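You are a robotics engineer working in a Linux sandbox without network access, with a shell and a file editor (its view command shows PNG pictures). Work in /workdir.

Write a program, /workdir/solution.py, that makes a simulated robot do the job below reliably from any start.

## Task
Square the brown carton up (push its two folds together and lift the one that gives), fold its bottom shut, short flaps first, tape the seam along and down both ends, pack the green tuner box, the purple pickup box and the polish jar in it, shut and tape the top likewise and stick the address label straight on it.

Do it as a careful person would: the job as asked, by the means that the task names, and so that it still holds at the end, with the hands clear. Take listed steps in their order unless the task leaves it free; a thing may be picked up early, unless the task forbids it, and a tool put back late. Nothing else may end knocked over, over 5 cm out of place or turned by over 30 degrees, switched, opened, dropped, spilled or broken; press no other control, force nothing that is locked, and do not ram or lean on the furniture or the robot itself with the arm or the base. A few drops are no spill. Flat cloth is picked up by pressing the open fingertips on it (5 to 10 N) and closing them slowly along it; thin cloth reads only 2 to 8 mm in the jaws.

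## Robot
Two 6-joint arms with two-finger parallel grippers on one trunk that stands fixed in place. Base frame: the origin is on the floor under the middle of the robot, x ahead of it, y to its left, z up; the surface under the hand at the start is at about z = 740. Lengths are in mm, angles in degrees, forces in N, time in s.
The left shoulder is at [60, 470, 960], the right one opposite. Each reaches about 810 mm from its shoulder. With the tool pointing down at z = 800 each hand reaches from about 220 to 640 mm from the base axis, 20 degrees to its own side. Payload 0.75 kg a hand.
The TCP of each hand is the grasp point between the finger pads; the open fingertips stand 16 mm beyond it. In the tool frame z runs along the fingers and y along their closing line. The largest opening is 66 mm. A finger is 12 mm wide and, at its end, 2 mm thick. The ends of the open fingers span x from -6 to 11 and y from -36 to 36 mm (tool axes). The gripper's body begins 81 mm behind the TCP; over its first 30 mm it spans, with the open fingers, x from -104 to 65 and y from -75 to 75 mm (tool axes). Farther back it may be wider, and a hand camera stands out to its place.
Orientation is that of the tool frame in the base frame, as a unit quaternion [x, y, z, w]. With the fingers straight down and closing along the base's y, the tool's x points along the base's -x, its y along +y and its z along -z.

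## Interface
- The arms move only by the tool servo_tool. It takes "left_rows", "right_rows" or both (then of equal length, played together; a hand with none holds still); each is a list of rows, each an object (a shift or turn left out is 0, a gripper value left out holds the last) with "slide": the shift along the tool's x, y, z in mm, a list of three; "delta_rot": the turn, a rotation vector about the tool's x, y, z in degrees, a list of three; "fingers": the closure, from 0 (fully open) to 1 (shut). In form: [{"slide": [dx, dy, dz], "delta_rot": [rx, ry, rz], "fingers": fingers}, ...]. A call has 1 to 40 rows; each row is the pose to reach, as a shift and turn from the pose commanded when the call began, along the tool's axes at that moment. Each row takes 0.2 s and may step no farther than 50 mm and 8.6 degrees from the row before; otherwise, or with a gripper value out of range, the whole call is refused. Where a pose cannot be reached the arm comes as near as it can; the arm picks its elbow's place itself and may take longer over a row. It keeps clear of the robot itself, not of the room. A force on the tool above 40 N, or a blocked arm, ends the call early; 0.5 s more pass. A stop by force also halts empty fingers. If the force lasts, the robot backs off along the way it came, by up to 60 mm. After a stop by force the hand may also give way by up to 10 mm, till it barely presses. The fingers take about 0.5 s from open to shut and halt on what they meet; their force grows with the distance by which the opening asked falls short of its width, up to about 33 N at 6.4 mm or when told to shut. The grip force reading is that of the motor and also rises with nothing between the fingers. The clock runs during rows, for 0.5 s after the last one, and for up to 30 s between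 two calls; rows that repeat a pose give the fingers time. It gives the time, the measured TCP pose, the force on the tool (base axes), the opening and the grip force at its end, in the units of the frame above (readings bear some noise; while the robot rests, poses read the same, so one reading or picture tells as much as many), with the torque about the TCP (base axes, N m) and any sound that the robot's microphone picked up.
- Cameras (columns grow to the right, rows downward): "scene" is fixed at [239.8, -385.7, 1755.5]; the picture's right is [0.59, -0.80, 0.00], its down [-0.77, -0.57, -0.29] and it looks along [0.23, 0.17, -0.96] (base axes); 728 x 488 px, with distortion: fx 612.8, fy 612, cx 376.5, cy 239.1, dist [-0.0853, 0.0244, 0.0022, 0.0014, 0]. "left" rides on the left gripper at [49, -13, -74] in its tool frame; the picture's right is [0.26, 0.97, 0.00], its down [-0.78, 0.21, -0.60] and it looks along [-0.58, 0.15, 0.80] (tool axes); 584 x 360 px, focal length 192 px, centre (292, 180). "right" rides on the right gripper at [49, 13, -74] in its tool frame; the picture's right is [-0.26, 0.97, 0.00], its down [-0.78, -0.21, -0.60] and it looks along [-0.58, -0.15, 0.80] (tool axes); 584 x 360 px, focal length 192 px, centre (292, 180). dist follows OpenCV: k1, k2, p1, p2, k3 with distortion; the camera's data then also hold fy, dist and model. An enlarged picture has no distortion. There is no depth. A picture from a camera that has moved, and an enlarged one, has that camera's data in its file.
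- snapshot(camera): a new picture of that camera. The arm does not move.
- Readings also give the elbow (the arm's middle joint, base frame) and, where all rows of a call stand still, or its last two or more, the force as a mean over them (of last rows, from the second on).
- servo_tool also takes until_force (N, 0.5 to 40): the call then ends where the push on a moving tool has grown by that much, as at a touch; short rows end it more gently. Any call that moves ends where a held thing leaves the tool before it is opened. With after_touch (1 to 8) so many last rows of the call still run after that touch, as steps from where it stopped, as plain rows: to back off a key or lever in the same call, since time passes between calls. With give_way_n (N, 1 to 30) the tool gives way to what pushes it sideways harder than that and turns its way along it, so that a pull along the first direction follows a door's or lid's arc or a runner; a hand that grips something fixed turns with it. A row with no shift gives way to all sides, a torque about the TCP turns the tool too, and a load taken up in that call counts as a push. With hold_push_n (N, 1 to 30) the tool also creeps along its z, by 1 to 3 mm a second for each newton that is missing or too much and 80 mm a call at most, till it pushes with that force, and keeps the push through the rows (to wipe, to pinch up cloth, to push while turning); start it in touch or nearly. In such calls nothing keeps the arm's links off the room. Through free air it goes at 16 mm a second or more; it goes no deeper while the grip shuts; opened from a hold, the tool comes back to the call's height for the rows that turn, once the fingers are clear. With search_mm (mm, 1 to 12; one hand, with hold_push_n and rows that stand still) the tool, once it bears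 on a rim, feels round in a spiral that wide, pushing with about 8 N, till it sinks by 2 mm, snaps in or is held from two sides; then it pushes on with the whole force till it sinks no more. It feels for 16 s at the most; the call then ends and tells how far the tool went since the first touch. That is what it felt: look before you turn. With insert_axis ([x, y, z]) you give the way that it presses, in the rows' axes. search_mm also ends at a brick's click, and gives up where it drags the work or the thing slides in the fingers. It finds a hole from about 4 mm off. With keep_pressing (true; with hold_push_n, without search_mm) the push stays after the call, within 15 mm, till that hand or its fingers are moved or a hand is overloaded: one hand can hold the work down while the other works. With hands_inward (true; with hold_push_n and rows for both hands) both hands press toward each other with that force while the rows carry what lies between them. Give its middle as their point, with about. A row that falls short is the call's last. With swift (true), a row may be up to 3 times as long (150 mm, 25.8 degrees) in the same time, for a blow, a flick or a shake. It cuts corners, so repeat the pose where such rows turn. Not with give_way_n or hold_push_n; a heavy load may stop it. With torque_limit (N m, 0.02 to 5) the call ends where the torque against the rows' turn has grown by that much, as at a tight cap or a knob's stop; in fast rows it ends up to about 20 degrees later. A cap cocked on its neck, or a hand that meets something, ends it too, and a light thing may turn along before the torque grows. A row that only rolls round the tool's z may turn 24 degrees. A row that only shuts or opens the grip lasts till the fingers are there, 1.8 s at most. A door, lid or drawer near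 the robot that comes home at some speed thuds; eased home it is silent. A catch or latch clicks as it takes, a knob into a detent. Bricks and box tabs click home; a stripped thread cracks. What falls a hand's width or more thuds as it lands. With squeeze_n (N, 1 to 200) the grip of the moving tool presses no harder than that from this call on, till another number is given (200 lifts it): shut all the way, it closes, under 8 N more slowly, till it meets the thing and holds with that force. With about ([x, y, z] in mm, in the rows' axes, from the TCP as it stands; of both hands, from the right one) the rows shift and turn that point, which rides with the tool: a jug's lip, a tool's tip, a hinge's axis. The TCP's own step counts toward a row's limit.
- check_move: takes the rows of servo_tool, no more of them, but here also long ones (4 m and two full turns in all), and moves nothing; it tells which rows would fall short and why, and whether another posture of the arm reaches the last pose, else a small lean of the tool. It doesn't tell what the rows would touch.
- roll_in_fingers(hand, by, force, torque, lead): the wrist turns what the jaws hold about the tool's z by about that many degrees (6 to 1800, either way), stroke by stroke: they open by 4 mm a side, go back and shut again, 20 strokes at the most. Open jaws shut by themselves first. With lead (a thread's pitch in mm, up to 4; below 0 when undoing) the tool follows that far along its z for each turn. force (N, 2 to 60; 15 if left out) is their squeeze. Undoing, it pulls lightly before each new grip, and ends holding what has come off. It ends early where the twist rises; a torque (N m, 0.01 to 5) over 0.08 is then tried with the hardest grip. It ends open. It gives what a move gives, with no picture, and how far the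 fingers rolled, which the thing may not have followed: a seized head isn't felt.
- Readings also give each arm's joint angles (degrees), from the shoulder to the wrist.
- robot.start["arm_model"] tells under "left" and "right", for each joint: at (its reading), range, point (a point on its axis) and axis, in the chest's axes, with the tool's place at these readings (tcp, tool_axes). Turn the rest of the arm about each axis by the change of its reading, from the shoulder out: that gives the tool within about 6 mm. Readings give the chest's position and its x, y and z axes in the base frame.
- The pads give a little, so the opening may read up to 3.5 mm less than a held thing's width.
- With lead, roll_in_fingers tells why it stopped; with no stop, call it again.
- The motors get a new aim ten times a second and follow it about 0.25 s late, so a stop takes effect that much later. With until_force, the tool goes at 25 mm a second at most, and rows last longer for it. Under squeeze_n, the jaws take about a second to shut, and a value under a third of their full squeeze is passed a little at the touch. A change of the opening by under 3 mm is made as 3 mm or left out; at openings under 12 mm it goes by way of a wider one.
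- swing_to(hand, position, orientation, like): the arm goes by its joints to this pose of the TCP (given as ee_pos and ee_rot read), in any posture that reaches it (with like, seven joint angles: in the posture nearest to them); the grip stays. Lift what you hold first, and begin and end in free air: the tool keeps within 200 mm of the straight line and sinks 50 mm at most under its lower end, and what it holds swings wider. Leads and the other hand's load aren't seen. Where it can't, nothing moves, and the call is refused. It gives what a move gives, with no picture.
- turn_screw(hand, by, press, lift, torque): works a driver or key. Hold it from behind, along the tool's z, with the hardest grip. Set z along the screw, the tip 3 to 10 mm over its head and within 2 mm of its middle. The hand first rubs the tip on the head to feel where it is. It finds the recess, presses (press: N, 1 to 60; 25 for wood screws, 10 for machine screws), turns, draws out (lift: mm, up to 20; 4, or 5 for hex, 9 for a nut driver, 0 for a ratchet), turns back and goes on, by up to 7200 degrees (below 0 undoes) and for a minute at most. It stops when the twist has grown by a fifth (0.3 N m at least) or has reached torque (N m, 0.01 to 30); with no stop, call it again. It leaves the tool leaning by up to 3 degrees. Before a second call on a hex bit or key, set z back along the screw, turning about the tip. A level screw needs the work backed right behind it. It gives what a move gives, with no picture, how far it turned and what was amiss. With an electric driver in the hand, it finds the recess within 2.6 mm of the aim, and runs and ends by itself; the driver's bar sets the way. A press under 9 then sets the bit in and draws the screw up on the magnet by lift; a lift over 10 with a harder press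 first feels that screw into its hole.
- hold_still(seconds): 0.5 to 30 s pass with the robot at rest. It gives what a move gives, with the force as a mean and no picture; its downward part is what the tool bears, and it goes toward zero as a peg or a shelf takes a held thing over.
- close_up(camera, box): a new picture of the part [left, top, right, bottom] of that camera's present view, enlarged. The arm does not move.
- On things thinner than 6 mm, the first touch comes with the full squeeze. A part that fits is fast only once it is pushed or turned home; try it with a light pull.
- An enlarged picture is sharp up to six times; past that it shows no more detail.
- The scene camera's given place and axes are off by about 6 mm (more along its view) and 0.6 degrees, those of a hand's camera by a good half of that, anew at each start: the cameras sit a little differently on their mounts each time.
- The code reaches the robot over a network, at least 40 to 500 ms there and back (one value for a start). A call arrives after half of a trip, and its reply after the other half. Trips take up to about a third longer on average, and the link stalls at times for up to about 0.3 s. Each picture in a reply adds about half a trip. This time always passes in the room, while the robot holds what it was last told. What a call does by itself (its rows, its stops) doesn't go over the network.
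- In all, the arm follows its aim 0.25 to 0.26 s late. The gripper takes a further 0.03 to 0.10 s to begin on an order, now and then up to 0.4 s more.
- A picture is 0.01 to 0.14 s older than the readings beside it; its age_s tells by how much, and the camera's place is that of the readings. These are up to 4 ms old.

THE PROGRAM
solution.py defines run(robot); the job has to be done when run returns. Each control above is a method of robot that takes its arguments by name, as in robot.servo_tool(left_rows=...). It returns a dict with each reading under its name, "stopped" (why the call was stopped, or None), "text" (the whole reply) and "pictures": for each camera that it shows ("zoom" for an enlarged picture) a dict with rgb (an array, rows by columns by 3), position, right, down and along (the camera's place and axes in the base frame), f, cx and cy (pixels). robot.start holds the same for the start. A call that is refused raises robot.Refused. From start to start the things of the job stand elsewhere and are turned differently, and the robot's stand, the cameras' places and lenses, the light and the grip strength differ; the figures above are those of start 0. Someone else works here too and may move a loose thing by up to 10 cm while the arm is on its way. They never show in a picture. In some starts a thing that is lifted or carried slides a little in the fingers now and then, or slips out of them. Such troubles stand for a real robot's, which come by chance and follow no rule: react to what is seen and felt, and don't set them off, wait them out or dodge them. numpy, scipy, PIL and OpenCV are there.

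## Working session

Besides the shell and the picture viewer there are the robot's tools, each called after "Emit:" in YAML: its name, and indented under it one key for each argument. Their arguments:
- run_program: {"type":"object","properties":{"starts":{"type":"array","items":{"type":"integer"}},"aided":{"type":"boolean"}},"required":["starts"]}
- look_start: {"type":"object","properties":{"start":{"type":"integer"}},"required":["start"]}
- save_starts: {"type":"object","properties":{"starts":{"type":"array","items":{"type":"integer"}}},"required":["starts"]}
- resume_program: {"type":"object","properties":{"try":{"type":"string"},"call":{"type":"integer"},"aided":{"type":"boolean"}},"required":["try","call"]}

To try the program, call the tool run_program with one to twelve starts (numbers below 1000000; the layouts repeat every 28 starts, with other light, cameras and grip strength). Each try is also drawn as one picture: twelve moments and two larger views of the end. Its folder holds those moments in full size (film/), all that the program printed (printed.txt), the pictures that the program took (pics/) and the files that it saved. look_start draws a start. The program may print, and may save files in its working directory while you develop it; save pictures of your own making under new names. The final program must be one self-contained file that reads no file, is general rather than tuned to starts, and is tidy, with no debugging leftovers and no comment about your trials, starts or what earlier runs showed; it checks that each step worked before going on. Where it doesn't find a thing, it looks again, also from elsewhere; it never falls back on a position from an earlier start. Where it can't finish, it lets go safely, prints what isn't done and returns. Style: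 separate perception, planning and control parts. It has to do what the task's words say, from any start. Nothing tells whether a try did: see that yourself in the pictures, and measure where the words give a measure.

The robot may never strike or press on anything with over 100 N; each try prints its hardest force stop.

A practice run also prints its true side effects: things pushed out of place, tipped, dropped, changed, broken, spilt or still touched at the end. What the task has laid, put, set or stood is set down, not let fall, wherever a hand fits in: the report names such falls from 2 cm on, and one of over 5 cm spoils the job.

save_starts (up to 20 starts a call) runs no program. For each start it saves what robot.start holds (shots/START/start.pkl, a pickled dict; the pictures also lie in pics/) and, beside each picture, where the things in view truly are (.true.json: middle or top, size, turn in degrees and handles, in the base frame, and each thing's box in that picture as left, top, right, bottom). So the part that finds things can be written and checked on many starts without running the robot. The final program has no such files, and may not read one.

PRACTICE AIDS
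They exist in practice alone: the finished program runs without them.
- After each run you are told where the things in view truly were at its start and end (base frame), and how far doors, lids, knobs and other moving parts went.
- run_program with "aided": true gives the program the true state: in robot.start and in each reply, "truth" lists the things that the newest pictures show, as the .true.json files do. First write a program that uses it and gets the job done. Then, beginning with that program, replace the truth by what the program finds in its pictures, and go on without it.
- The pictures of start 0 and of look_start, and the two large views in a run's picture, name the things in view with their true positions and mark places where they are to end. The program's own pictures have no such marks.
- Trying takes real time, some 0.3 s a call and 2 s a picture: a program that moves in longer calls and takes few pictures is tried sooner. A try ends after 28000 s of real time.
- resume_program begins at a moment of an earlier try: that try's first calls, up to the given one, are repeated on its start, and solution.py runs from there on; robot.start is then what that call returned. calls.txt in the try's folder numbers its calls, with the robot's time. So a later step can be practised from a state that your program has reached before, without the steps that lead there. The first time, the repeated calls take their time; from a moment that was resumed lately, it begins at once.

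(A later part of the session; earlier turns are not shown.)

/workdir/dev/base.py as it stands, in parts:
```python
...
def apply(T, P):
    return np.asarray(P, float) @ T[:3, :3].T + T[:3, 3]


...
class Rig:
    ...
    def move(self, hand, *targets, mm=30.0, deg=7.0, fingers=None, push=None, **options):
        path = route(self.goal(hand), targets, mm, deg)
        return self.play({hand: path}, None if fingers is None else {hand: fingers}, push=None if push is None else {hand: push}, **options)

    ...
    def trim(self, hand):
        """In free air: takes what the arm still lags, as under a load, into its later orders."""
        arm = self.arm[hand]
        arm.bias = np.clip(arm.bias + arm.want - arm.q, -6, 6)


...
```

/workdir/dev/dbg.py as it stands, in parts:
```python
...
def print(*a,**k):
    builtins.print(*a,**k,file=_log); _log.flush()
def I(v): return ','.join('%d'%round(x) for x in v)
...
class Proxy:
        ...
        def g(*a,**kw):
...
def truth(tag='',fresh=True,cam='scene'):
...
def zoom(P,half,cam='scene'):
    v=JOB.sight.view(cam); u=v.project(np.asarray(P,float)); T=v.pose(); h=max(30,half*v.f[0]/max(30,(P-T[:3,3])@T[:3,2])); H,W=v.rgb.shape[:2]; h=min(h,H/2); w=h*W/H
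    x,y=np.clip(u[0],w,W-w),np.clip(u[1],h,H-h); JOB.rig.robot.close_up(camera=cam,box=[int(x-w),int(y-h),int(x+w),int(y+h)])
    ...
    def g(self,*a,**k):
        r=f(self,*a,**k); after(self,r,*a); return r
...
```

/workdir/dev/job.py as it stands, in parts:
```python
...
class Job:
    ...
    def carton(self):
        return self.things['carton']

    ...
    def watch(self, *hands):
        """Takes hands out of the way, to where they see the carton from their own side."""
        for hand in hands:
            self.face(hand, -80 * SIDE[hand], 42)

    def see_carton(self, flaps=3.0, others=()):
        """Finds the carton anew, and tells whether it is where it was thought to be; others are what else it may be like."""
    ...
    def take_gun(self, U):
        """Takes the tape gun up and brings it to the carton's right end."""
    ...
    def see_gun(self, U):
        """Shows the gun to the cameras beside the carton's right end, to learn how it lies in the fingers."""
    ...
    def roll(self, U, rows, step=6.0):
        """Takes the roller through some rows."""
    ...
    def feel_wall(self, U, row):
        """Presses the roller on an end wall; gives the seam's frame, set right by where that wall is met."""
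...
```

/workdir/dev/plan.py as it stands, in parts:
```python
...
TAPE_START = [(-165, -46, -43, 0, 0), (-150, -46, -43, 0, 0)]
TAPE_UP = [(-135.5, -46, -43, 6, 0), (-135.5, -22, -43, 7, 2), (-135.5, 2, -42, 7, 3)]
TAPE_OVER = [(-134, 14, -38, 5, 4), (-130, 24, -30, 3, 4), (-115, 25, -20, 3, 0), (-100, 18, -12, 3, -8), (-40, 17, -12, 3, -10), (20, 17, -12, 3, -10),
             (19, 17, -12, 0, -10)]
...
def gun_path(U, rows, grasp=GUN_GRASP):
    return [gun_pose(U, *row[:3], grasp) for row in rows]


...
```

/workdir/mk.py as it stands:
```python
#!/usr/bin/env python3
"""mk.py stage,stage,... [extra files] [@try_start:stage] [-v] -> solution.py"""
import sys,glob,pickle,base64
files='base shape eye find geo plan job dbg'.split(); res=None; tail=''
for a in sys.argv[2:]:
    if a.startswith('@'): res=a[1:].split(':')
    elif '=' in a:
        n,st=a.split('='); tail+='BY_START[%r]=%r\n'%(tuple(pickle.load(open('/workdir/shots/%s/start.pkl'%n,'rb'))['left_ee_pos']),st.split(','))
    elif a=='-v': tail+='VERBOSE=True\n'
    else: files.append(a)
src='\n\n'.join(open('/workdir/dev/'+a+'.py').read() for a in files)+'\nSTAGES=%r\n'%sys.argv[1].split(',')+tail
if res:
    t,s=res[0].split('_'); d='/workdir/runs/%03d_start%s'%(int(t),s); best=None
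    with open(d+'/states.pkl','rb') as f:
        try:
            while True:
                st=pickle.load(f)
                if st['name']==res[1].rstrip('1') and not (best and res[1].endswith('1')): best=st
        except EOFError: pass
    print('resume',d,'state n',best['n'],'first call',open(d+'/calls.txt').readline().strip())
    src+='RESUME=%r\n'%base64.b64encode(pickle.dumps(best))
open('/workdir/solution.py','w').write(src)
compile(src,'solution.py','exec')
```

```bash
cd /workdir; cat dev/base.py
```

```text
import copy
import re
from itertools import accumulate

import numpy as np
import cv2
from scipy.optimize import least_squares
from scipy.spatial.transform import Rotation

HANDS = ('left', 'right')
SIDE = {'left': 1.0, 'right': -1.0}
TABLE = 740.0
X, Y, Z = np.eye(3)


def vec(*a):
    return np.array(a, float)


def unit(v):
    v = np.asarray(v, float)
    return v / np.linalg.norm(v)


def rot(axis, deg):
    return Rotation.from_rotvec(unit(axis) * np.radians(deg)).as_matrix()


def rotvec(R):
    return np.degrees(Rotation.from_matrix(R).as_rotvec())


def from_rotvec(v):
    return Rotation.from_rotvec(np.radians(v)).as_matrix()


def pose(p=(0, 0, 0), R=None):
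    T = np.eye(4)
    T[:3, 3] = p
    if R is not None:
        T[:3, :3] = R
    return T


def inv(T):
    return pose(-T[:3, :3].T @ T[:3, 3], T[:3, :3].T)


def apply(T, P):
    return np.asarray(P, float) @ T[:3, :3].T + T[:3, 3]


def shifted(T, d):
    return pose(T[:3, 3] + d, T[:3, :3])


def aim(along, closing):
    """Tool axes with the fingers along one direction and the jaws' line nearest to another."""
    z = unit(along)
    y = unit(np.asarray(closing, float) - z * np.dot(closing, z))
    return np.column_stack([np.cross(y, z), y, z])


def blend(A, B, t):
    return pose(A[:3, 3] * (1 - t) + B[:3, 3] * t,
                A[:3, :3] @ from_rotvec(t * rotvec(A[:3, :3].T @ B[:3, :3])))


def gap(A, B):
    return np.linalg.norm(A[:3, 3] - B[:3, 3]), np.linalg.norm(rotvec(A[:3, :3].T @ B[:3, :3]))


LOW = vec(-175, -104, 2, -175, -105, -175)
HIGH = vec(107, 70, 178, 175, 126, 175)
UPPER, FORE, HAND = vec(60, 0, 300), 300.0, 200.0


def rz(d):
    c, s = np.cos(np.radians(d)), np.sin(np.radians(d))
    return np.array([[c, -s, 0], [s, c, 0], [0, 0, 1.0]])


def ry(d):
    c, s = np.cos(np.radians(d)), np.sin(np.radians(d))
    return np.array([[c, 0, s], [0, 1.0, 0], [-s, 0, c]])


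def links(hand, q):
    """Frames of the upper arm, the forearm, the wrist and the tool."""
    s = SIDE[hand]
    base = rz(-s * q[0])
    upper = pose((60, 470 * s, 960), base @ ry(q[1]))
    fore = pose(apply(upper, UPPER), base @ ry(q[1] + q[2]))
    wrist = pose(apply(fore, (0, 0, FORE)), fore[:3, :3] @ rz(-s * q[3]) @ ry(q[4]))
    tool = pose(apply(wrist, (0, 0, HAND)), wrist[:3, :3] @ rz(-s * q[5]))
    return upper, fore, wrist, tool


def forward(hand, q):
    return links(hand, q)[3]


def postures(hand, T):
    """Joint angles that give a tool pose, whether within the joints' ranges or not."""
    s = SIDE[hand]
    w = T[:3, 3] - HAND * T[:3, 2] - (60, 470 * s, 960)
    q1 = -s * np.degrees(np.arctan2(w[1], w[0]))
    r, a = np.hypot(w[0], w[1]), np.linalg.norm(UPPER)
    d = np.hypot(r, w[2])
    c = (d * d - a * a - FORE * FORE) / (2 * a * FORE)
    if abs(c) > 1:
        return []
    bend = np.arccos(c)
    lean = np.arctan2(r, w[2]) - np.arctan2(FORE * np.sin(bend), a + FORE * np.cos(bend))
    crank = np.arctan2(UPPER[0], UPPER[2])
    q2, q3 = np.degrees(lean - crank), np.degrees(bend + crank)
    M = (rz(-s * q1) @ ry(q2 + q3)).T @ T[:3, :3]
    out = []
    for k in (1, -1):
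        q5 = k * np.degrees(np.arccos(np.clip(M[2, 2], -1, 1)))
        q4 = np.degrees(np.arctan2(k * M[1, 2], k * M[0, 2]))
        q6 = np.degrees(np.arctan2(k * M[2, 1], -k * M[2, 0]))
        out.append(vec(q1, q2, q3, -s * q4, q5, -s * q6))
    return out


def margin(q):
    return float(np.min(np.minimum(q - LOW, HIGH - q)))


def posture(hand, T):
    """The joint angles for a tool pose, with the wrist bent the usual way if its ranges allow."""
    for q in postures(hand, T):
        if margin(q) > 0:
            return q
    raise Trouble('the %s hand cannot reach' % hand)


def line(A, B, mm=30.0, deg=7.0):
    d, a = gap(A, B)
    n = max(1, int(np.ceil(max(d / mm, a / deg))))
    return [blend(A, B, (i + 1) / n) for i in range(n)]


class Trouble(Exception):
    """A step that did not work."""


def follow(hand, path, q):
    """The joint angles along a path for an arm that begins at q; None where it is out of reach."""
    out = []
    for T in path:
        qs = postures(hand, T)
        if not qs:
            return None
        q = min(qs, key=lambda c: np.abs(c - q)[3:].sum())
        out.append(q)
    return np.array(out)


def nearest(hand, T, q):
    """The joint angles, not far from q, that give a pose; where it is just out of reach, those that come nearest to it."""
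    low, high = np.maximum(LOW + 0.3, (-180, -180, 17, -180, -180, -180)), HIGH - 0.3
    exact = min(postures(hand, T), key=lambda c: np.abs(c - q)[3:].sum(), default=None)
    if exact is not None and (exact >= low).all() and (exact <= high).all() and np.abs(exact - q).max() < 90:
        return exact

    def miss(v):
        D = inv(T) @ forward(hand, v)
        return np.concatenate([apply(D, (0, 0, 16)) - (0, 0, 16), 3 * rotvec(D[:3, :3]), 0.02 * (v - q)])

    found = least_squares(miss, np.clip(q, low + 0.1, high - 0.1), bounds=(low, high), max_nfev=30)
    if np.linalg.norm(found.fun[:6]) > 60:
        raise Trouble('the %s hand cannot reach' % hand)
    return found.x


STIFFNESS = vec(2.5, 5.0, 4.0, 1.0, 1.5, 0.5)


def torques(hand, q, loads):
    """Joint torques in N m from forces, each given as (link, point in the link's frame, force)."""
    frames, s = links(hand, q), SIDE[hand]
    upper, fore, wrist, tool = frames
    axes = np.array([-s * Z, upper[:3, 1], upper[:3, 1], -s * fore[:3, 2], wrist[:3, 1], -s * tool[:3, 2]])
    points = np.array([F[:3, 3] for F in (upper, upper, fore, wrist, wrist, tool)])
    total = np.zeros(6)
    for link, point, force in loads:
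        n = (2, 4, 5, 6)[link]
        total[:n] += (axes * np.cross(apply(frames[link], point) - points, force)).sum(1)[:n] / 1000
    return total


WEIGHTS = [(0, (20, 0, 205), -7.75 * Z), (1, (0, 0, 186), -7.16 * Z), (2, (0, 0, 46), -1.13 * Z), (3, (-5, 0, -90), -5.89 * Z)]


def refined(hand, q, position):
    """Joint readings, made to agree with the finer reading of the hand's position."""
    p = forward(hand, q)[:3, 3]
    J = np.column_stack([(forward(hand, q + 0.1 * e)[:3, 3] - p) / 0.1 for e in np.eye(6)])
    return q + J.T @ np.linalg.solve(J @ J.T + np.eye(3), np.asarray(position, float) - p)


class Arm:
    """One arm: where it truly is, where it is wanted, and the order that makes up for offsets, sag and friction."""

    def __init__(self, hand):
        self.hand = hand
        self.offset = np.zeros(6)
        self.bias = np.zeros(6)
        self.drag = np.zeros(6)
        self.push, self.point, self.load = np.zeros(3), vec(0, 0, 16), []
        self.read = self.want = self.sent = None
        self.in_step = False

    @property
    def q(self):
        return self.read + self.offset

    @property
    def at(self):
        return forward(self.hand, self.q)

    @property
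    def goal(self):
        return forward(self.hand, self.want)

    @property
    def lag(self):
        return self.goal[:3, 3] - self.at[:3, 3]

    def stay(self):
        self.want, self.sent, self.drag, self.push = self.q, forward(self.hand, self.read), np.zeros(6), np.zeros(3)
        self.in_step = False

    def order(self, q, drag, push):
        weight = torques(self.hand, q, WEIGHTS)
        sag = vec(0, 0.17, -0.1, 0, 0, 0) - vec(0, 0.25, 0, 0.79, 1.0, 0) * weight
        friction = vec(0.2, 0.56 + 0.07 * abs(weight[1]), 0.4, 0.23, 0.24, 0.2)
        effort = torques(self.hand, q, [(3, self.point, push)] + self.load) / STIFFNESS
        return np.clip(q - self.offset + sag + effort + self.bias + drag * friction, LOW + 0.3, HIGH - 0.3)

    def orders(self, qs, pushes):
        want, drag, out = self.want, self.drag, []
        for q, push in zip(qs, pushes):
            drag = np.clip(drag + (q - want) / 0.25, -1, 1)
            want = q
            out.append((want, drag, push, forward(self.hand, self.order(q, drag, push))))
        return out


class Rig:
    """The two arms, driven by true poses."""

    def __init__(self, robot):
        self.robot = robot
        self.arm = {h: Arm(h) for h in HANDS}
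        self.take(robot.start)
        for arm in self.arm.values():
            arm.stay()

    def take(self, reply):
        short = re.search(r'.*out of reach.*', reply['text'])
        self.reply = reply = dict(reply, stopped=reply.get('stopped') or (short and short.group()))
        for h, arm in self.arm.items():
            arm.read = refined(h, np.delete(np.array(reply[h + '_joint angles'], float), 2), reply[h + '_ee_pos'])
            arm.force = np.array(reply.get(h + '_mean force', reply[h + '_force']), float)
            arm.width = reply[h + '_grip_width']
        return reply

    def goal(self, hand):
        return self.arm[hand].goal

    def at(self, hand):
        return self.arm[hand].at

    def play(self, paths, fingers=None, **options):
        """Takes the hands through their poses, one pose a row."""
        joints = {h: list(accumulate(path, lambda q, T: nearest(h, T, q), initial=self.arm[h].want))[1:] for h, path in paths.items()}
        return self.drive(joints, fingers, **options)

    def drive(self, joints, fingers=None, push=None, loose=False, **options):
        """Plays joint angles; push gives the force that a hand is to exert at the end, or one for each row."""
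        n, plan = max(len(qs) for qs in joints.values()), {}
        for h, qs in joints.items():
            arm = self.arm[h]
            forces = np.asarray((push or {}).get(h, arm.push), float)
            forces = np.linspace(arm.push, forces, n + 1)[1:] if forces.ndim == 1 else forces
            plan[h] = arm.orders(qs + qs[-1:] * (n - len(qs)), forces)
        steps, grips, last = [], [], {h: self.arm[h].sent for h in plan}
        for i in range(n):
            k = max(len(line(last[h], plan[h][i][3], 48.0, 8.3)) for h in plan)
            steps += [{h: (*plan[h][i][:3], blend(last[h], plan[h][i][3], (j + 1) / k)) for h in plan} for j in range(k)]
            grips += [{h: {'fingers': float(np.ravel(f)[min(i, np.size(f) - 1)])} for h, f in (fingers or {}).items()}] * k
            last = {h: plan[h][i][3] for h in plan}
        first = 0
        while first < len(steps):
            part, rows = steps[first:first + 40], {}
            for h in plan:
                moves = [inv(self.arm[h].sent) @ step[h][3] for step in part]
                rows[h + '_rows'] = [{'slide': D[:3, 3].tolist(), 'delta_rot': rotvec(D[:3, :3]).tolist(), **grip.get(h, {})}
                                     for D, grip in zip(moves, grips[first:])]
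            reply = self.take(self.robot.servo_tool(**rows, **options))
            stop = reply['stopped']
            row = re.search(r'row (\d+)', stop or '')
            done = min(int(row.group(1)), len(part)) if row else len(part)
            first += done
            for h in plan:
                arm = self.arm[h]
                arm.want, arm.drag, arm.push, arm.sent = part[done - 1][h]
                if stop and (len(plan) == 1 or h in stop or not row):
                    arm.stay()
            if stop and not (loose and 'left the tool' in stop):
                break
        return reply

    def move(self, hand, *targets, mm=30.0, deg=7.0, fingers=None, push=None, **options):
        path = route(self.goal(hand), targets, mm, deg)
        return self.play({hand: path}, None if fingers is None else {hand: fingers}, push=None if push is None else {hand: push}, **options)

    def touch(self, hand, way, distance, give=4.0, step=3.0):
        """Steps on from free air till the hand stays behind by give; tells whether it met something."""
        arm, way = self.arm[hand], unit(way)
        least = np.inf
        for _ in range(int(np.ceil(distance / step))):
            self.move(hand, shifted(arm.goal, step * way))
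            least = min(least, arm.lag @ way)
            if self.reply['stopped'] or arm.lag @ way > least + give:
                return True
        return False

    def both(self, L, R, mm=30.0, deg=7.0, fingers=None, **options):
        ends = {'left': L, 'right': R}
        n = max(len(line(self.goal(h), T, mm, deg)) for h, T in ends.items())
        return self.play({h: [blend(self.goal(h), T, (i + 1) / n) for i in range(n)] for h, T in ends.items()}, fingers, **options)

    def grip(self, hand, closure, rows=3, **options):
        return self.drive({hand: [self.arm[hand].want] * rows}, {hand: closure}, **options)

    def swing(self, hand, q):
        arm = self.arm[hand]
        drag = np.clip((q - arm.q) / 0.25, -1, 1)
        order = arm.order(q, drag, np.zeros(3))
        T = forward(hand, order)
        try:
            reply = self.take(self.robot.swing_to(hand=hand, position=T[:3, 3].tolist(), like=np.insert(order, 2, 0.0).tolist(),
                                                  orientation=Rotation.from_matrix(T[:3, :3]).as_quat().tolist()))
        except self.robot.Refused:
            return arm.stay()
        arm.want, arm.drag, arm.push, arm.sent, arm.in_step = q, drag, np.zeros(3), T, True
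        if reply['stopped']:
            arm.stay()

    def lower(self, hand, *targets, mm=15.0):
        """Takes a hand down from pose to pose while nothing is in its way; tells whether it got through."""
        return all(not self.move(hand, T, mm=mm)['stopped'] and self.arm[hand].lag[2] > -9 for T in targets)

    def trim(self, hand):
        """In free air: takes what the arm still lags, as under a load, into its later orders."""
        arm = self.arm[hand]
        arm.bias = np.clip(arm.bias + arm.want - arm.q, -6, 6)


def route(A, targets, mm=30.0, deg=7.0):
    path = []
    for B in targets:
        path += line(A, B, mm, deg)
        A = B
    return path
```

```bash
cd /workdir; echo == 10; tail -42 runs/086_start10/log.txt | cut -c1-200; echo == 18; tail -14 runs/086_start18/log.txt | cut -c1-200; ls runs/086_start18/pics | tail -12; ls runs/086_start19/film
```

```text
== 10
     ~ square_up done #132 t=261 cpu 8: C 482,-112,742 y-90.0 t0; wall 71
plan stand the carton u ((390 -170 40) (1 50 5 0)) 0.1
   see #136 0.94 481,-111,0,71,1,1,0,2 err -1,1,0,0
   see #146 0.95 392,-162,45,83,1,0,1,-1 err -3,1,-1,1
     ~ stand_up done #147 t=297 cpu 2: C 326,-218,876 y-44.0 t90; wall 82; Blrfb 0,0,1,0
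plan find room to work (400 -200 30) 1.1
plan fold the back flap (90 45 180) 0.5
plan hold the short fla (-83 40 0 42 180) 0.1
plan fold the front fla (-97 -38 0 0) 0.4
plan press the back fla (-88 -68 180 -10) 0.9
plan fold the right fla (10 -15 0) 0.5
   see #152 0.95 393,-163,46,83,1,1,-1,1 err -3,0,0,1
   see #159 0.87 392,-194,32,82,1,3,1,-1 err -3,1,0,1
[pull_square] #162 t=328 | L 433,-83,997 lag 1,-2,1 F -9,11,0 w 2 | R 478,-298,987 lag 1,3,1 F -7,0,-6 w 2
     ~  C 325,-245,877 y-59.0 t90; wall 88; Blrfb -1,0,1,0; Tlrfb -,0,1,0
[fold_right] #166 t=337 | R 435,-222,1040 lag 1,2,3 F 1,1,-7 w 56
     ~  C 321,-237,877 y-60.0 t90; wall 86; Blrfb -1,49,1,-1
plan hold the carton (-30 -45 180) 0.0
   see #171 0.86 396,-196,29,87,-1,-1,49,0 err -4,1,-1,1
   follow #179 0.86 398,-193,31,87,-1,-1,49,0 err -2,3,2,1
   press l 2,-5,11 15
[fold_left] #189 t=370 | L 426,-79,915 lag 2,-5,11 F 2,-3,13 w 40
     ~  C 323,-242,878 y-61.0 t90; wall 87; Blrfb 128,48,-1,0
   follow #196 0.83 380,-179,28,88,100,-1,49,0 err -4,1,0,1
   press r 4,-1,1 7
   follow #201 0.89 382,-178,28,89,100,-1,100,0 err -3,1,0,1
[pin_right] #201 t=380 | R 380,-270,918 lag 4,-1,1 F 1,0,9 w 0
     ~  C 305,-218,876 y-62.0 t90; wall 87; Blrfb 128,103,-1,-1; Tlrfb 0,0,0,1
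   press r 5,4,12 13
   press r 5,2,4 13
[fold_back] #214 t=405 | L 342,-13,1020 lag 1,-1,0 F 0,1,-6 w 26 | R 443,-247,925 lag 5,2,4 F 9,-1,5 w 6
     ~  C 244,-224,876 y-65.0 t90; wall 87; Blrfb 77,99,-1,15; Tlrfb 0,0,0,6
   see #219 0.11 0.64 323,-192,25,90,90,-1,90,90 err -3,-1,0,3
   see #223 0.71 322,-191,26,89,90,0,90,90 err -4,0,1,1
   press l 17,-1,15 19
[fold_front] #227 t=421 | L 263,-109,919 lag 17,-1,15 F -4,-6,10 w 49
     ~  C 260,-193,872 y-78.0 t89; wall 91; Blrfb 122,92,10,1; Tlrfb 0,-3,-1,-
     ~ close_flaps done #230 t=423 cpu 10: C 278,-201,883 y-78.0 t78; wall 92; Blrfb 140,89,18,-11; Tlrfb 0,-1,0,-
   see #242 0.00 0.16 0.00 0.17 0.00 0.00 322,-191,26,89,90,90,90,90 err -155,233,67,1
FAILED tape #242 Trouble('the carton is not to be seen') see_carton:1819 < see:2538 < tape:2270 < run:2508
     ~ end C 412,-363,1103 y-131.0 t90; wall 88; Blrfb 86,82,9,-2; Tlrfb 0,-1,1,3
[end] #243 t=438 | L 272,-95,889 lag 7,-15,45 F 0,2,2 w 48 | R 240,-297,1202 lag -1,-2,3 F 1,-1,-7 w 2
== 18
plan reach the tape gun 0 0.0
[put] #296 t=539 | R 373,-685,852 lag 2,1,2 F -1,1,-9 w 53
   see #301 0.86 418,-253,44,90,90,91,90,91 err -2,-1,-1,1
  TAPE False R 23,28,29,28,28,31,32,-99,-99 L 1,1,0,2,1,0,0,0,0 T min 56
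plan steady the carton (55 140 30 0) 0.6
plan reach the tape gun 0 0.0
[take_gun] #312 t=575 | R 642,-463,1035 lag 2,0,0 F -22,7,-9 w 22
     ~  C 357,-314,876 y-45.0 t90; wall 89; Blrfb 89,89,90,90
   gunfit 1,0,-2 0,-4,0 0.00
   gunfit -1,0,-1 0,-3,0 0.00
   gunfit 0,0,0 0,-3,0 0.00
FAILED tape #322 Trouble('the tape gun is not to be seen in the hand') see_gun:2168 < lay_tape:2254 < tape:2272 < run:2508
     ~ end C 357,-314,876 y-45.0 t90; wall 89; Blrfb 89,89,90,90
[end] #323 t=581 | L 207,65,1118 lag 2,0,2 F 1,-3,0 w 0 | R 651,-471,1063 lag 1,0,-1 F -27,10,-11 w 22 q -19,48,33,62,94,-35
345_left.json
345_left.png
347_scene.json
347_scene.png
348_left.json
348_left.png
350_scene.json
350_scene.png
351_left.json
351_left.png
352_scene.json
352_scene.png
00_0s.png
01_60s.png
02_92s.png
03_159s.png
04_235s.png
05_293s.png
06_347s.png
07_385s.png
08_424s.png
09_476s.png
10_552s.png
11_567s.png
```

View /workdir/runs/086_start10/film.png

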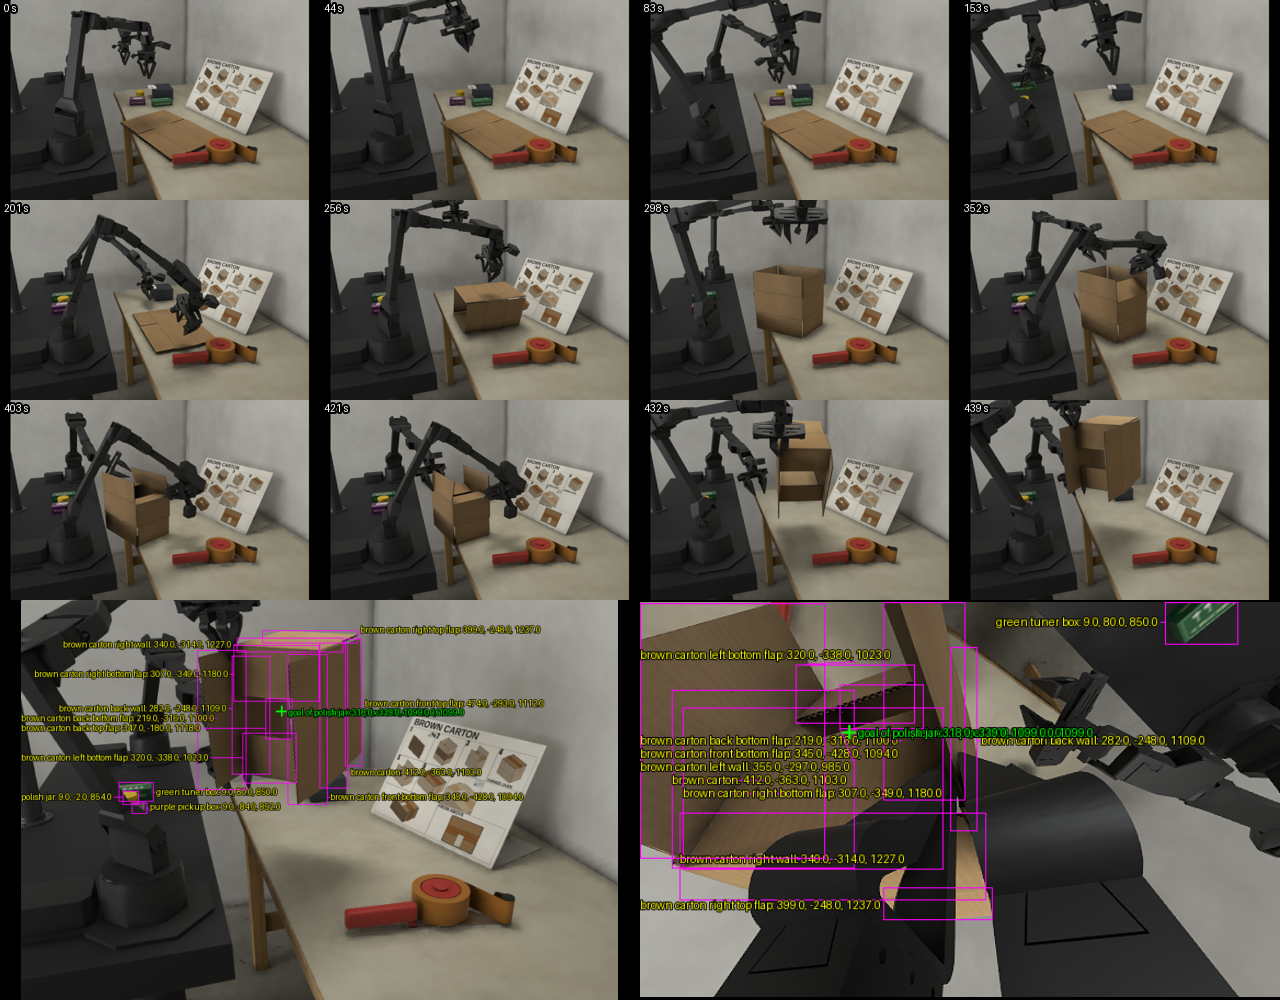

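```bash
cd /workdir; cat dev/mv.py; python3 dev/mv.py runs/086_start10 180 212; echo; python3 dev/mv.py runs/086_start18 178 190 | head -12; grep -E "gun #|gunfit|TAPE|steady|follow|FAILED|heard|!|note" runs/086_start18/log.txt | cut -c1-170 | sed 's/phi //; s/gun #//' | tail -n +4 | head -40
```

```text
import sys,pickle,os
d,a,b=sys.argv[1],int(sys.argv[2]),int(sys.argv[3])
exec(open('/workdir/dev/base.py').read())
np.set_printoptions(precision=0,suppress=True,linewidth=200)
with open(d+'/moves.pkl','rb') as f:
    try:
        while True:
            m=pickle.load(f)
            if a<=m['n']<=b:
                W,A=forward(m['h'],m['want']),forward(m['h'],m['q']); print(m['n'],m['h'][0],'tip',apply(A,(0,0,16)),'lag',W[:3,3]-A[:3,3],'turn %.0f'%gap(W,A)[1],'F',m['F'],'w %.0f'%m['w'],'q',m['q'],'x',100*A[:3,0])
    except EOFError: pass
180 l tip [387. -30. 984.] lag [ 1. -0. -0.] turn 1 F [ 2. -1.  5.] w 66 q [56. 20. 87.  3. 28. -5.] x [-36.  60. -71.]
181 l tip [387. -30. 983.] lag [ 1. -0.  0.] turn 1 F [ 2. -1.  5.] w 66 q [56. 20. 87.  3. 28. -5.] x [-36.  60. -71.]
182 l tip [429. -99. 965.] lag [ 1. -0. -6.] turn 1 F [-9. 14.  4.] w 66 q [57. 37. 63.  3. 35. -4.] x [-36.  60. -71.]
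183 l tip [406. -63. 988.] lag [1. 1. 0.] turn 0 F [  9. -15.   1.] w 66 q [57. 27. 75.  2. 33. -3.] x [-37.  60. -71.]
184 l tip [410. -53. 966.] lag [-0. -1.  0.] turn 0 F [  9. -14.   0.] w 40 q [55. 27. 80.  5. 29. -7.] x [-36.  60. -71.]
185 l tip [428. -83. 935.] lag [-1. -1. -9.] turn 1 F [ 6. -8. 17.] w 40 q [56. 35. 71.  5. 28. -5.] x [-38.  58. -72.]
186 l tip [428. -83. 935.] lag [-1. -1. -9.] turn 1 F [ 4. -5. 14.] w 40 q [56. 35. 71.  5. 28. -5.] x [-38.  58. -72.]
187 l tip [428. -83. 933.] lag [-0. -1. -7.] turn 2 F [ 10. -10.  17.] w 40 q [56. 35. 72.  5. 27. -5.] x [-38.  58. -72.]
188 l tip [428. -82. 932.] lag [-0. -2. -6.] turn 2 F [  8. -11.  20.] w 40 q [56. 35. 72.  5. 27. -5.] x [-38.  58. -72.]
189 l tip [426. -79. 915.] lag [ 2. -5. 11.] turn 2 F [ 2. -3. 13.] w 40 q [56. 36. 72.  5. 28. -5.] x [-40.  60. -69.]
191 r tip [ 487. -185.  991.] lag [ 1.  2. -1.] turn 0 F [7. 2. 1.] w 46 q [17. 36. 58. 44. 96. 78.] x [-35.  62.  71.]
192 r tip [ 488. -185. 1048.] lag [ 1.  2. -2.] turn 0 F [-21.  -4.  -6.] w 46 q [ 17.  37.  46.  45. 104.  86.] x [-35.  61.  71.]
193 r tip [ 406. -285. 1058.] lag [1. 1. 1.] turn 0 F [15.  2.  1.] w 0 q [  6.  15.  81.  44. 104.  68.] x [-35.  57.  74.]
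197 r tip [ 382. -270.  965.] lag [ 2. -1. -1.] turn 1 F [ 1. -1.  5.] w 0 q [  8.  14. 101.  45.  87.  58.] x [-32.  58.  75.]
198 r tip [ 380. -270.  918.] lag [ 4. -1.  1.] turn 0 F [1. 0. 9.] w 0 q [  8.  18. 105.  45.  81.  53.] x [-31.  59.  75.]
203 l tip [410. -62. 916.] lag [-0. -9. 14.] turn 3 F [ 3.  0. 13.] w 22 q [ 62.  33.  81. -40.  27.  23.] x [-14.  76. -64.]
204 l tip [406. -71. 938.] lag [ 6. -0. -4.] turn 4 F [-2.  5. 14.] w 3 q [ 70.  36.  81. -82.  42.  45.] x [ 14.  88. -46.]
205 r tip [ 405. -310.  994.] lag [ 2.  0. -0.] turn 0 F [-12.   1.  -3.] w 0 q [ 3. 15. 93. 42. 96. 59.] x [-31.  59.  75.]
206 r tip [ 468. -291.  982.] lag [ 2.  1. -2.] turn 0 F [-12.   2.   1.] w 43 q [-3. 29. 94. 70. 95.  3.] x [-80.  -1.  60.]
207 r tip [ 457. -238.  967.] lag [ 3. -0. -1.] turn 1 F [ 8. -1.  1.] w 43 q [ 3. 29. 97. 74. 88.  1.] x [-80.  -2.  60.]
208 r tip [ 458. -237.  970.] lag [ 2. -1. -3.] turn 1 F [3. 0. 2.] w 3 q [ 3. 29. 97. 75. 88.  1.] x [-81.  -2.  59.]
209 l tip [344. -13. 960.] lag [-0. -1.  1.] turn 1 F [  4. -12.  -4.] w 26 q [ 76.  22. 101. -85.  46.  50.] x [ 16.  89. -43.]
209 r tip [ 455. -240.  964.] lag [ 2.  0. -1.] turn 1 F [0. 0. 3.] w 2 q [ 3. 29. 99. 76. 88. -3.] x [-83.  -3.  56.]
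210 r tip [ 421. -255.  922.] lag [ 5.  3. 12.] turn 2 F [-3. -0.  4.] w 49 q [ 4. 31. 96. 60. 92. 65.] x [10. 45. 89.]
211 r tip [ 421. -255.  922.] lag [ 5.  4. 12.] turn 2 F [-3. -1.  4.] w 49 q [ 4. 31. 96. 60. 92. 65.] x [10. 45. 88.]
212 r tip [ 443. -247.  925.] lag [5. 2. 4.] turn 2 F [11. -1.  6.] w 6 q [ 5. 31. 95. 63. 88. 54.] x [-10.  38.  92.]

179 l tip [387. -50. 986.] lag [ 2. -1. -3.] turn 0 F [ 2. -3.  6.] w 66 q [57. 23. 82.  5. 30. -7.] x [-34.  61. -71.]
180 l tip [387. -50. 985.] lag [ 1. -1. -2.] turn 0 F [ 1. -3.  5.] w 66 q [57. 23. 82.  5. 30. -7.] x [-34.  62. -71.]
181 l tip [ 429. -120.  966.] lag [-0. -1. -7.] turn 1 F [-10.  17.   2.] w 66 q [57. 41. 54.  3. 39. -5.] x [-35.  61. -72.]
182 l tip [406. -85. 988.] lag [2. 2. 0.] turn 0 F [ 11. -18.   2.] w 66 q [57. 31. 68.  4. 36. -5.] x [-35.  62. -71.]
183 l tip [409. -75. 966.] lag [1. 0. 1.] turn 0 F [ 10. -17.   0.] w 40 q [56. 30. 74.  6. 31. -8.] x [-35.  61. -71.]
184 l tip [ 428. -104.  926.] lag [-0. -2.  0.] turn 1 F [ 3. -5. 11.] w 40 q [57. 40. 65.  5. 31. -6.] x [-36.  61. -71.]
185 l tip [ 427. -103.  923.] lag [ 0. -2.  3.] turn 1 F [-3.  2.  8.] w 40 q [57. 40. 65.  5. 31. -6.] x [-36.  61. -70.]
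187 r tip [ 528. -273.  997.] lag [ 1. -0. -2.] turn 0 F [ 4.  2. -2.] w 46 q [ 35.  31.  59. -30.  93.  94.] x [-44.  75. -50.]
188 r tip [ 528. -274. 1051.] lag [1. 1. 0.] turn 0 F [-18. -13.  -8.] w 46 q [ 35.  33.  46. -31. 103.  89.] x [-43.  75. -50.]
189 r tip [ 397. -303. 1058.] lag [ 2. -1.  1.] turn 0 F [15.  2.  2.] w 0 q [  4.  12.  85.  43. 104.  67.] x [-33.  58.  74.]
plan steady the carton (30 140 30 0) 0.5
   gunfit -1,0,1 0,-2,0 0.64
  239 U0 -134,1,-46 -43 lag 0,-2,1 w 22
  240 U0 -130,2,-45 -44 lag -5,-1,1 w 22
  241 U6 -133,3,-44 -43 lag -2,-2,-1 w 22
  242 U6 -130,3,7 -43 lag -5,-2,-3 w 22 rip rip
  243 U6 19,6,13 -12 lag 0,-4,5 w 22 rip rip rip rip
[steady] #247 t=454 | L 418,-150,937 lag 3,0,0 F 1,-2,19 w 0 q 49,54,44,57,49,-73
  249 U0 49,7,12 -5 lag 0,-5,6 w 22 rip
   follow #252 0.92 383,-208,35,89,90,91,90,91 err -2,-1,0,0
  253 U0 110,7,8 49 lag 4,-4,4 w 22 rip rip rip
  254 U0 113,6,8 50 lag 4,-3,5 w 22
  255 U0 116,7,8 50 lag 4,-4,5 w 22
  256 U0 121,6,8 50 lag 4,-2,5 w 22
  257 U0 133,9,1 48 lag 0,-5,9 w 22
  258 U-7 135,5,2 56 lag 3,-4,-2 w 22
  259 U-7 127,1,3 61 lag 7,-1,-11 w 22
  260 U-15 125,0,3 61 lag 7,0,-10 w 22
  261 U-19 129,0,3 61 lag 4,-1,-11 w 22
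  262 U-19 125,-6,-9 60 lag 2,-2,-28 w 22
  263 U-22 126,6,-3 57 lag 9,0,6 w 22
  264 U-22 121,3,0 61 lag 12,1,-6 w 22
  265 U-30 127,0,1 62 lag 5,0,-7 w 22
  266 U-34 126,0,1 62 lag 6,-1,-7 w 22
  267 U-34 118,-3,-17 60 lag 7,0,-18 w 23
  268 U-37 124,8,-6 57 lag 11,0,9 w 22
  269 U-37 118,6,-7 61 lag 16,2,-1 w 22
  270 U-45 123,6,-14 60 lag 12,0,5 w 22
  271 U-49 125,6,-14 60 lag 11,0,4 w 22
  272 U-49 122,7,-50 57 lag 12,0,6 w 22
  273 U-52 125,8,-9 57 lag 12,0,10 w 22
  274 U-52 124,6,-11 60 lag 13,0,0 w 22
  275 U-60 125,6,-14 60 lag 11,0,5 w 23
  276 U-64 125,6,-14 60 lag 10,0,4 w 23
  277 U-64 125,6,-46 57 lag 9,-2,2 w 23 snap
  278 U-67 125,7,-9 57 lag 11,0,10 w 23
  279 U-67 126,4,-10 60 lag 11,-1,-1 w 23
  280 U-75 127,5,-14 60 lag 9,-1,4 w 24
  281 U-79 125,6,-14 60 lag 10,-1,4 w 24
  282 U-79 123,7,-47 57 lag 11,-2,2 w 24
```

```bash
cd /workdir; python3 - <<'E'
from PIL import Image
ims=[Image.open('runs/086_start19/film/%s.png'%n).convert('RGB') for n in ('08_424s','09_476s')]+[Image.open('runs/086_start18/pics/%s.png'%n).convert('RGB') for n in ('347_scene','348_left')]
W=640
ims=[i.resize((W,int(i.height*W/i.width))) for i in ims]
o=Image.new('RGB',(2*W,ims[0].height+ims[2].height))
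for k,i in enumerate(ims): o.paste(i,((k%2)*W,(k//2)*ims[0].height))
o.save('tmp/m.jpg',quality=85)
E
grep -n "gun #23[5-9]\|!2\|\[fold_front\|\[take_gun\|~ close\|\[steady" -A1 runs/086_start19/log.txt | cut -c1-200 | head -30
```

```text
55:[fold_front] #216 t=395 | L 321,-117,936 lag 6,-1,-1 F 1,-8,26 w 48
56-     ~  C 310,-233,876 y-55.0 t90; wall 87; Blrfb 90,90,90,90; Tlrfb 0,0,-2,-
57:     ~ close_flaps done #219 t=397 cpu 9: C 310,-233,876 y-55.0 t90; wall 87; Blrfb 90,90,90,90; Tlrfb 0,0,-2,-
58-   see #223 0.89 386,-186,34,89,90,91,90,91 err 0,0,0,1
--
61:[take_gun] #230 t=424 | R 569,-432,1032 lag 1,-2,2 F -12,4,-5 w 22
62-     ~  C 311,-232,876 y-56.0 t90; wall 87; Blrfb 90,90,90,90; Tlrfb 0,0,-2,-
--
64:  gun #236 U0 -135,-1,-44 phi -43 lag 0,1,-2 w 22
65:  gun #237 U0 -133,-1,-43 phi -43 lag -2,-1,-2 w 22
66:  gun #238 U0 -127,-1,10 phi -44 lag -5,0,-4 w 23 rip
67:   !239 stopped in row 34 (right hand): the arm was blocked; the commanded pose is now t
68:  gun #239 U0 -59,5,-4 phi -1 lag 0,0,0 w 32 rip rip rip
69:[steady] #243 t=446 | L 418,-137,960 lag 6,8,-23 F 2,-2,3 w 0
70-     ~  C 247,-121,876 y-64.0 t90; wall 87; Blrfb 89,89,90,90
```

View /workdir/tmp/m.jpg

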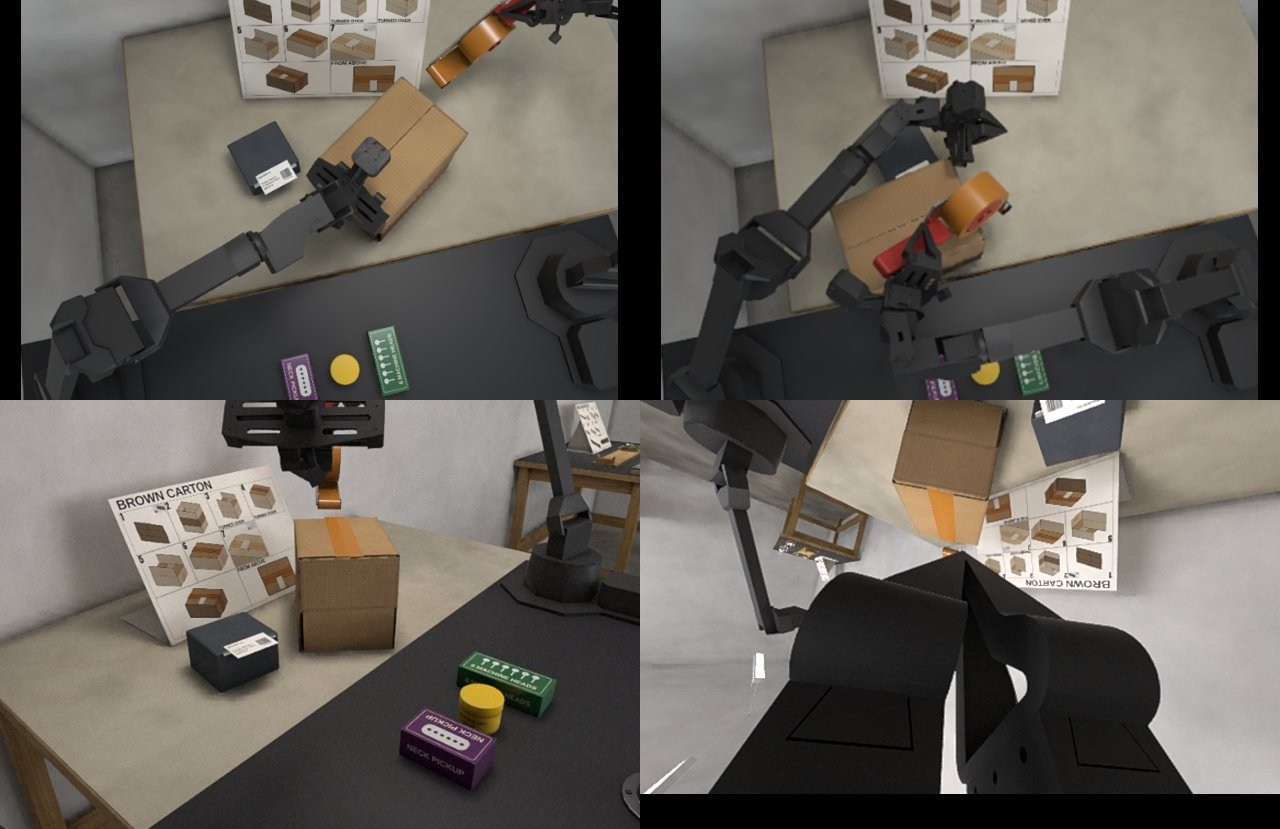

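```bash
cd /workdir; cat > dev/x.py <<'E'
def x_over(j):
    rig=j.rig
    j.watch('right'); j.see_carton()
    U=j.carton.seam
    j.take_gun(U); j.see_gun(U)
    rig.move('right', *gun_path(U, TAPE_START, j.on_gun), mm=15, push=0 * Z)
    rig.trim('right')
    j.roll(U, [(*TAPE_UP[0][:3], 0, 0)], 4)
    U = j.feel_wall(U, TAPE_UP[0])
    j.roll(U, TAPE_UP[1:], 4)
    def tr():
        truth(); g=TRUTH['red tape gun']; print('      gun',g['centre'],g.get('yaw'),g.get('tilt'),I(rig.arm['right'].force))
    tr(); zoom(apply(U,(-125,0,10)),90)
    for row in TAPE_OVER[:4]+[(-80,17,-12,3,-10)]:
        j.roll(U,[row]); tr(); zoom(apply(U,(-115,0,10)),90)
E
./mk.py x_over x @86_19:close_flaps
```

```text
resume /workdir/runs/086_start19 state n 219 first call 1 3.0 s servo_tool
```

Emit:
resume_program:
  try: "086_start19"
  call: 219
  aided: true

```text
start 19: the program ran to its end; ended at 443 s after 43 calls; force stops 0; side effects: parts carton back bottom is still touched; parts carton front bottom is still touched; pc gun is still touched; pc pickup is still touched; pc tuners is still touched; pc polish is still touched; picture: runs/087_start19/film.png
truly, at the start (base frame, mm): brown carton middle [318.0, -164.0, 742.0], turned -70.0 degrees; green tuner box middle [387.0, 226.0, 757.0], turned 53.0 degrees; brown carton inside top [276.0, -179.0, 828.0], turned -70.0 degrees; purple pickup box middle [331.0, 44.0, 759.0], turned 92.0 degrees; polish jar middle [281.0, 309.0, 761.0], turned -52.0 degrees; address label middle [410.0, 50.0, 815.0], turned -73.0 degrees; label feeder middle [467.0, 68.0, 777.0], turned -73.0 degrees; brown carton left top flap middle [390.0, -100.0, 749.0], turned to 0.0 degrees (shut 90.0, open 0.0);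 brown carton back wall middle [376.0, -323.0, 752.0], turned to 178.0 degrees (shut 90.0, open 0.0); brown carton left wall middle [306.0, -131.0, 749.0], turned to 2.0 degrees (shut 90.0, open 0.0); brown carton back top flap middle [464.0, -291.0, 752.0], turned to 0.0 degrees (shut 90.0, open 0.0); brown carton front top flap middle [406.0, -132.0, 742.0], turned to 0.0 degrees (shut 90.0, open 0.0); brown carton back bottom flap middle [288.0, -356.0, 752.0], turned to 0.0 degrees (shut 90.0, open 0.0); brown carton front bottom flap middle [230.0, -196.0, 742.0], turned to 0.0 degrees (shut 90.0, open 0.0); brown carton left bottom flap middle [221.0, -162.0, 749.0], turned to 0.0 degrees (shut 90.0, open 0.0); leaflet middle [698.0, -129.0, 873.0], turned -102.0 degrees
truly, at the end (base frame, mm): brown carton middle [311.0, -232.0, 876.0], turned -56.0 degrees; green tuner box middle [6.0, -84.0, 850.0], turned 0.0 degrees; brown carton inside top [382.0, -183.0, 921.0], turned -56.0 degrees; purple pickup box middle [5.0, 79.0, 852.0], turned -179.0 degrees; polish jar middle [8.0, -4.0, 854.0], turned -51.0 degrees; address label middle [410.0, 50.0, 815.0], turned -73.0 degrees; brown carton left bottom flap middle [338.0, -121.0, 923.0], turned to 90.0 degrees (shut 90.0, open 0.0); brown carton left wall middle [315.0, -85.0, 876.0], turned to 87.7 degrees (shut 90.0, open 0.0); red tape gun middle [468.0, -317.0, 1058.0], turned 121.0 degrees; brown carton front bottom flap middle [346.0, -207.0, 927.0], turned to 90.3 degrees (shut 90.0, open 0.0); brown carton back bottom flap middle [422.0, -164.0, 927.0], turned to 90.3 degrees (shut 90.0, open 0.0); brown carton left top flap middle [315.0, -85.0, 786.0], turned to -0.3 degrees (shut 90.0, open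 0.0); brown carton back wall middle [458.0, -139.0, 876.0], turned to 92.3 degrees (shut 90.0, open 0.0); brown carton right bottom flap middle [430.0, -250.0, 923.0], turned to 90.0 degrees (shut 90.0, open 0.0); brown carton front top flap middle [309.0, -233.0, 783.0], turned to -2.8 degrees (shut 90.0, open 0.0); brown carton right wall middle [453.0, -286.0, 876.0], turned to 87.7 degrees (shut 90.0, open 0.0)
truly, parts that move: brown carton left top flap turns from 90 (shut) to 0 (open) degrees: 0 at the start, -0.4 to 0 on the way, -0.3 at the end; brown carton back wall turns from 90 (shut) to 0 (open) degrees: 178 at the start, 45 to 178 on the way, 92.3 at the end; brown carton left wall turns from 90 (shut) to 0 (open) degrees: 2 at the start, 2 to 135 on the way, 87.7 at the end; brown carton back top flap turns from 90 (shut) to 0 (open) degrees: 0 at the start, -0.5 to 3.9 on the way, 3.9 at the end; brown carton front top flap turns from 90 (shut) to 0 (open) degrees: 0 at the start, -2.8 to 13.3 on the way, -2.8 at the end; brown carton back bottom flap turns from 90 (shut) to 0 (open) degrees: 0 at the start, -1.5 to 90.3 on the way, 90.3 at the end; brown carton front bottom flap turns from 90 (shut) to 0 (open) degrees: 0 at the start, -1.7 to 90.3 on the way, 90.3 at the end; brown carton left bottom flap turns from 90 (shut) to 0 (open) degrees: 0 at the start, 0 to 115.2 on the way, 90 at the end
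```

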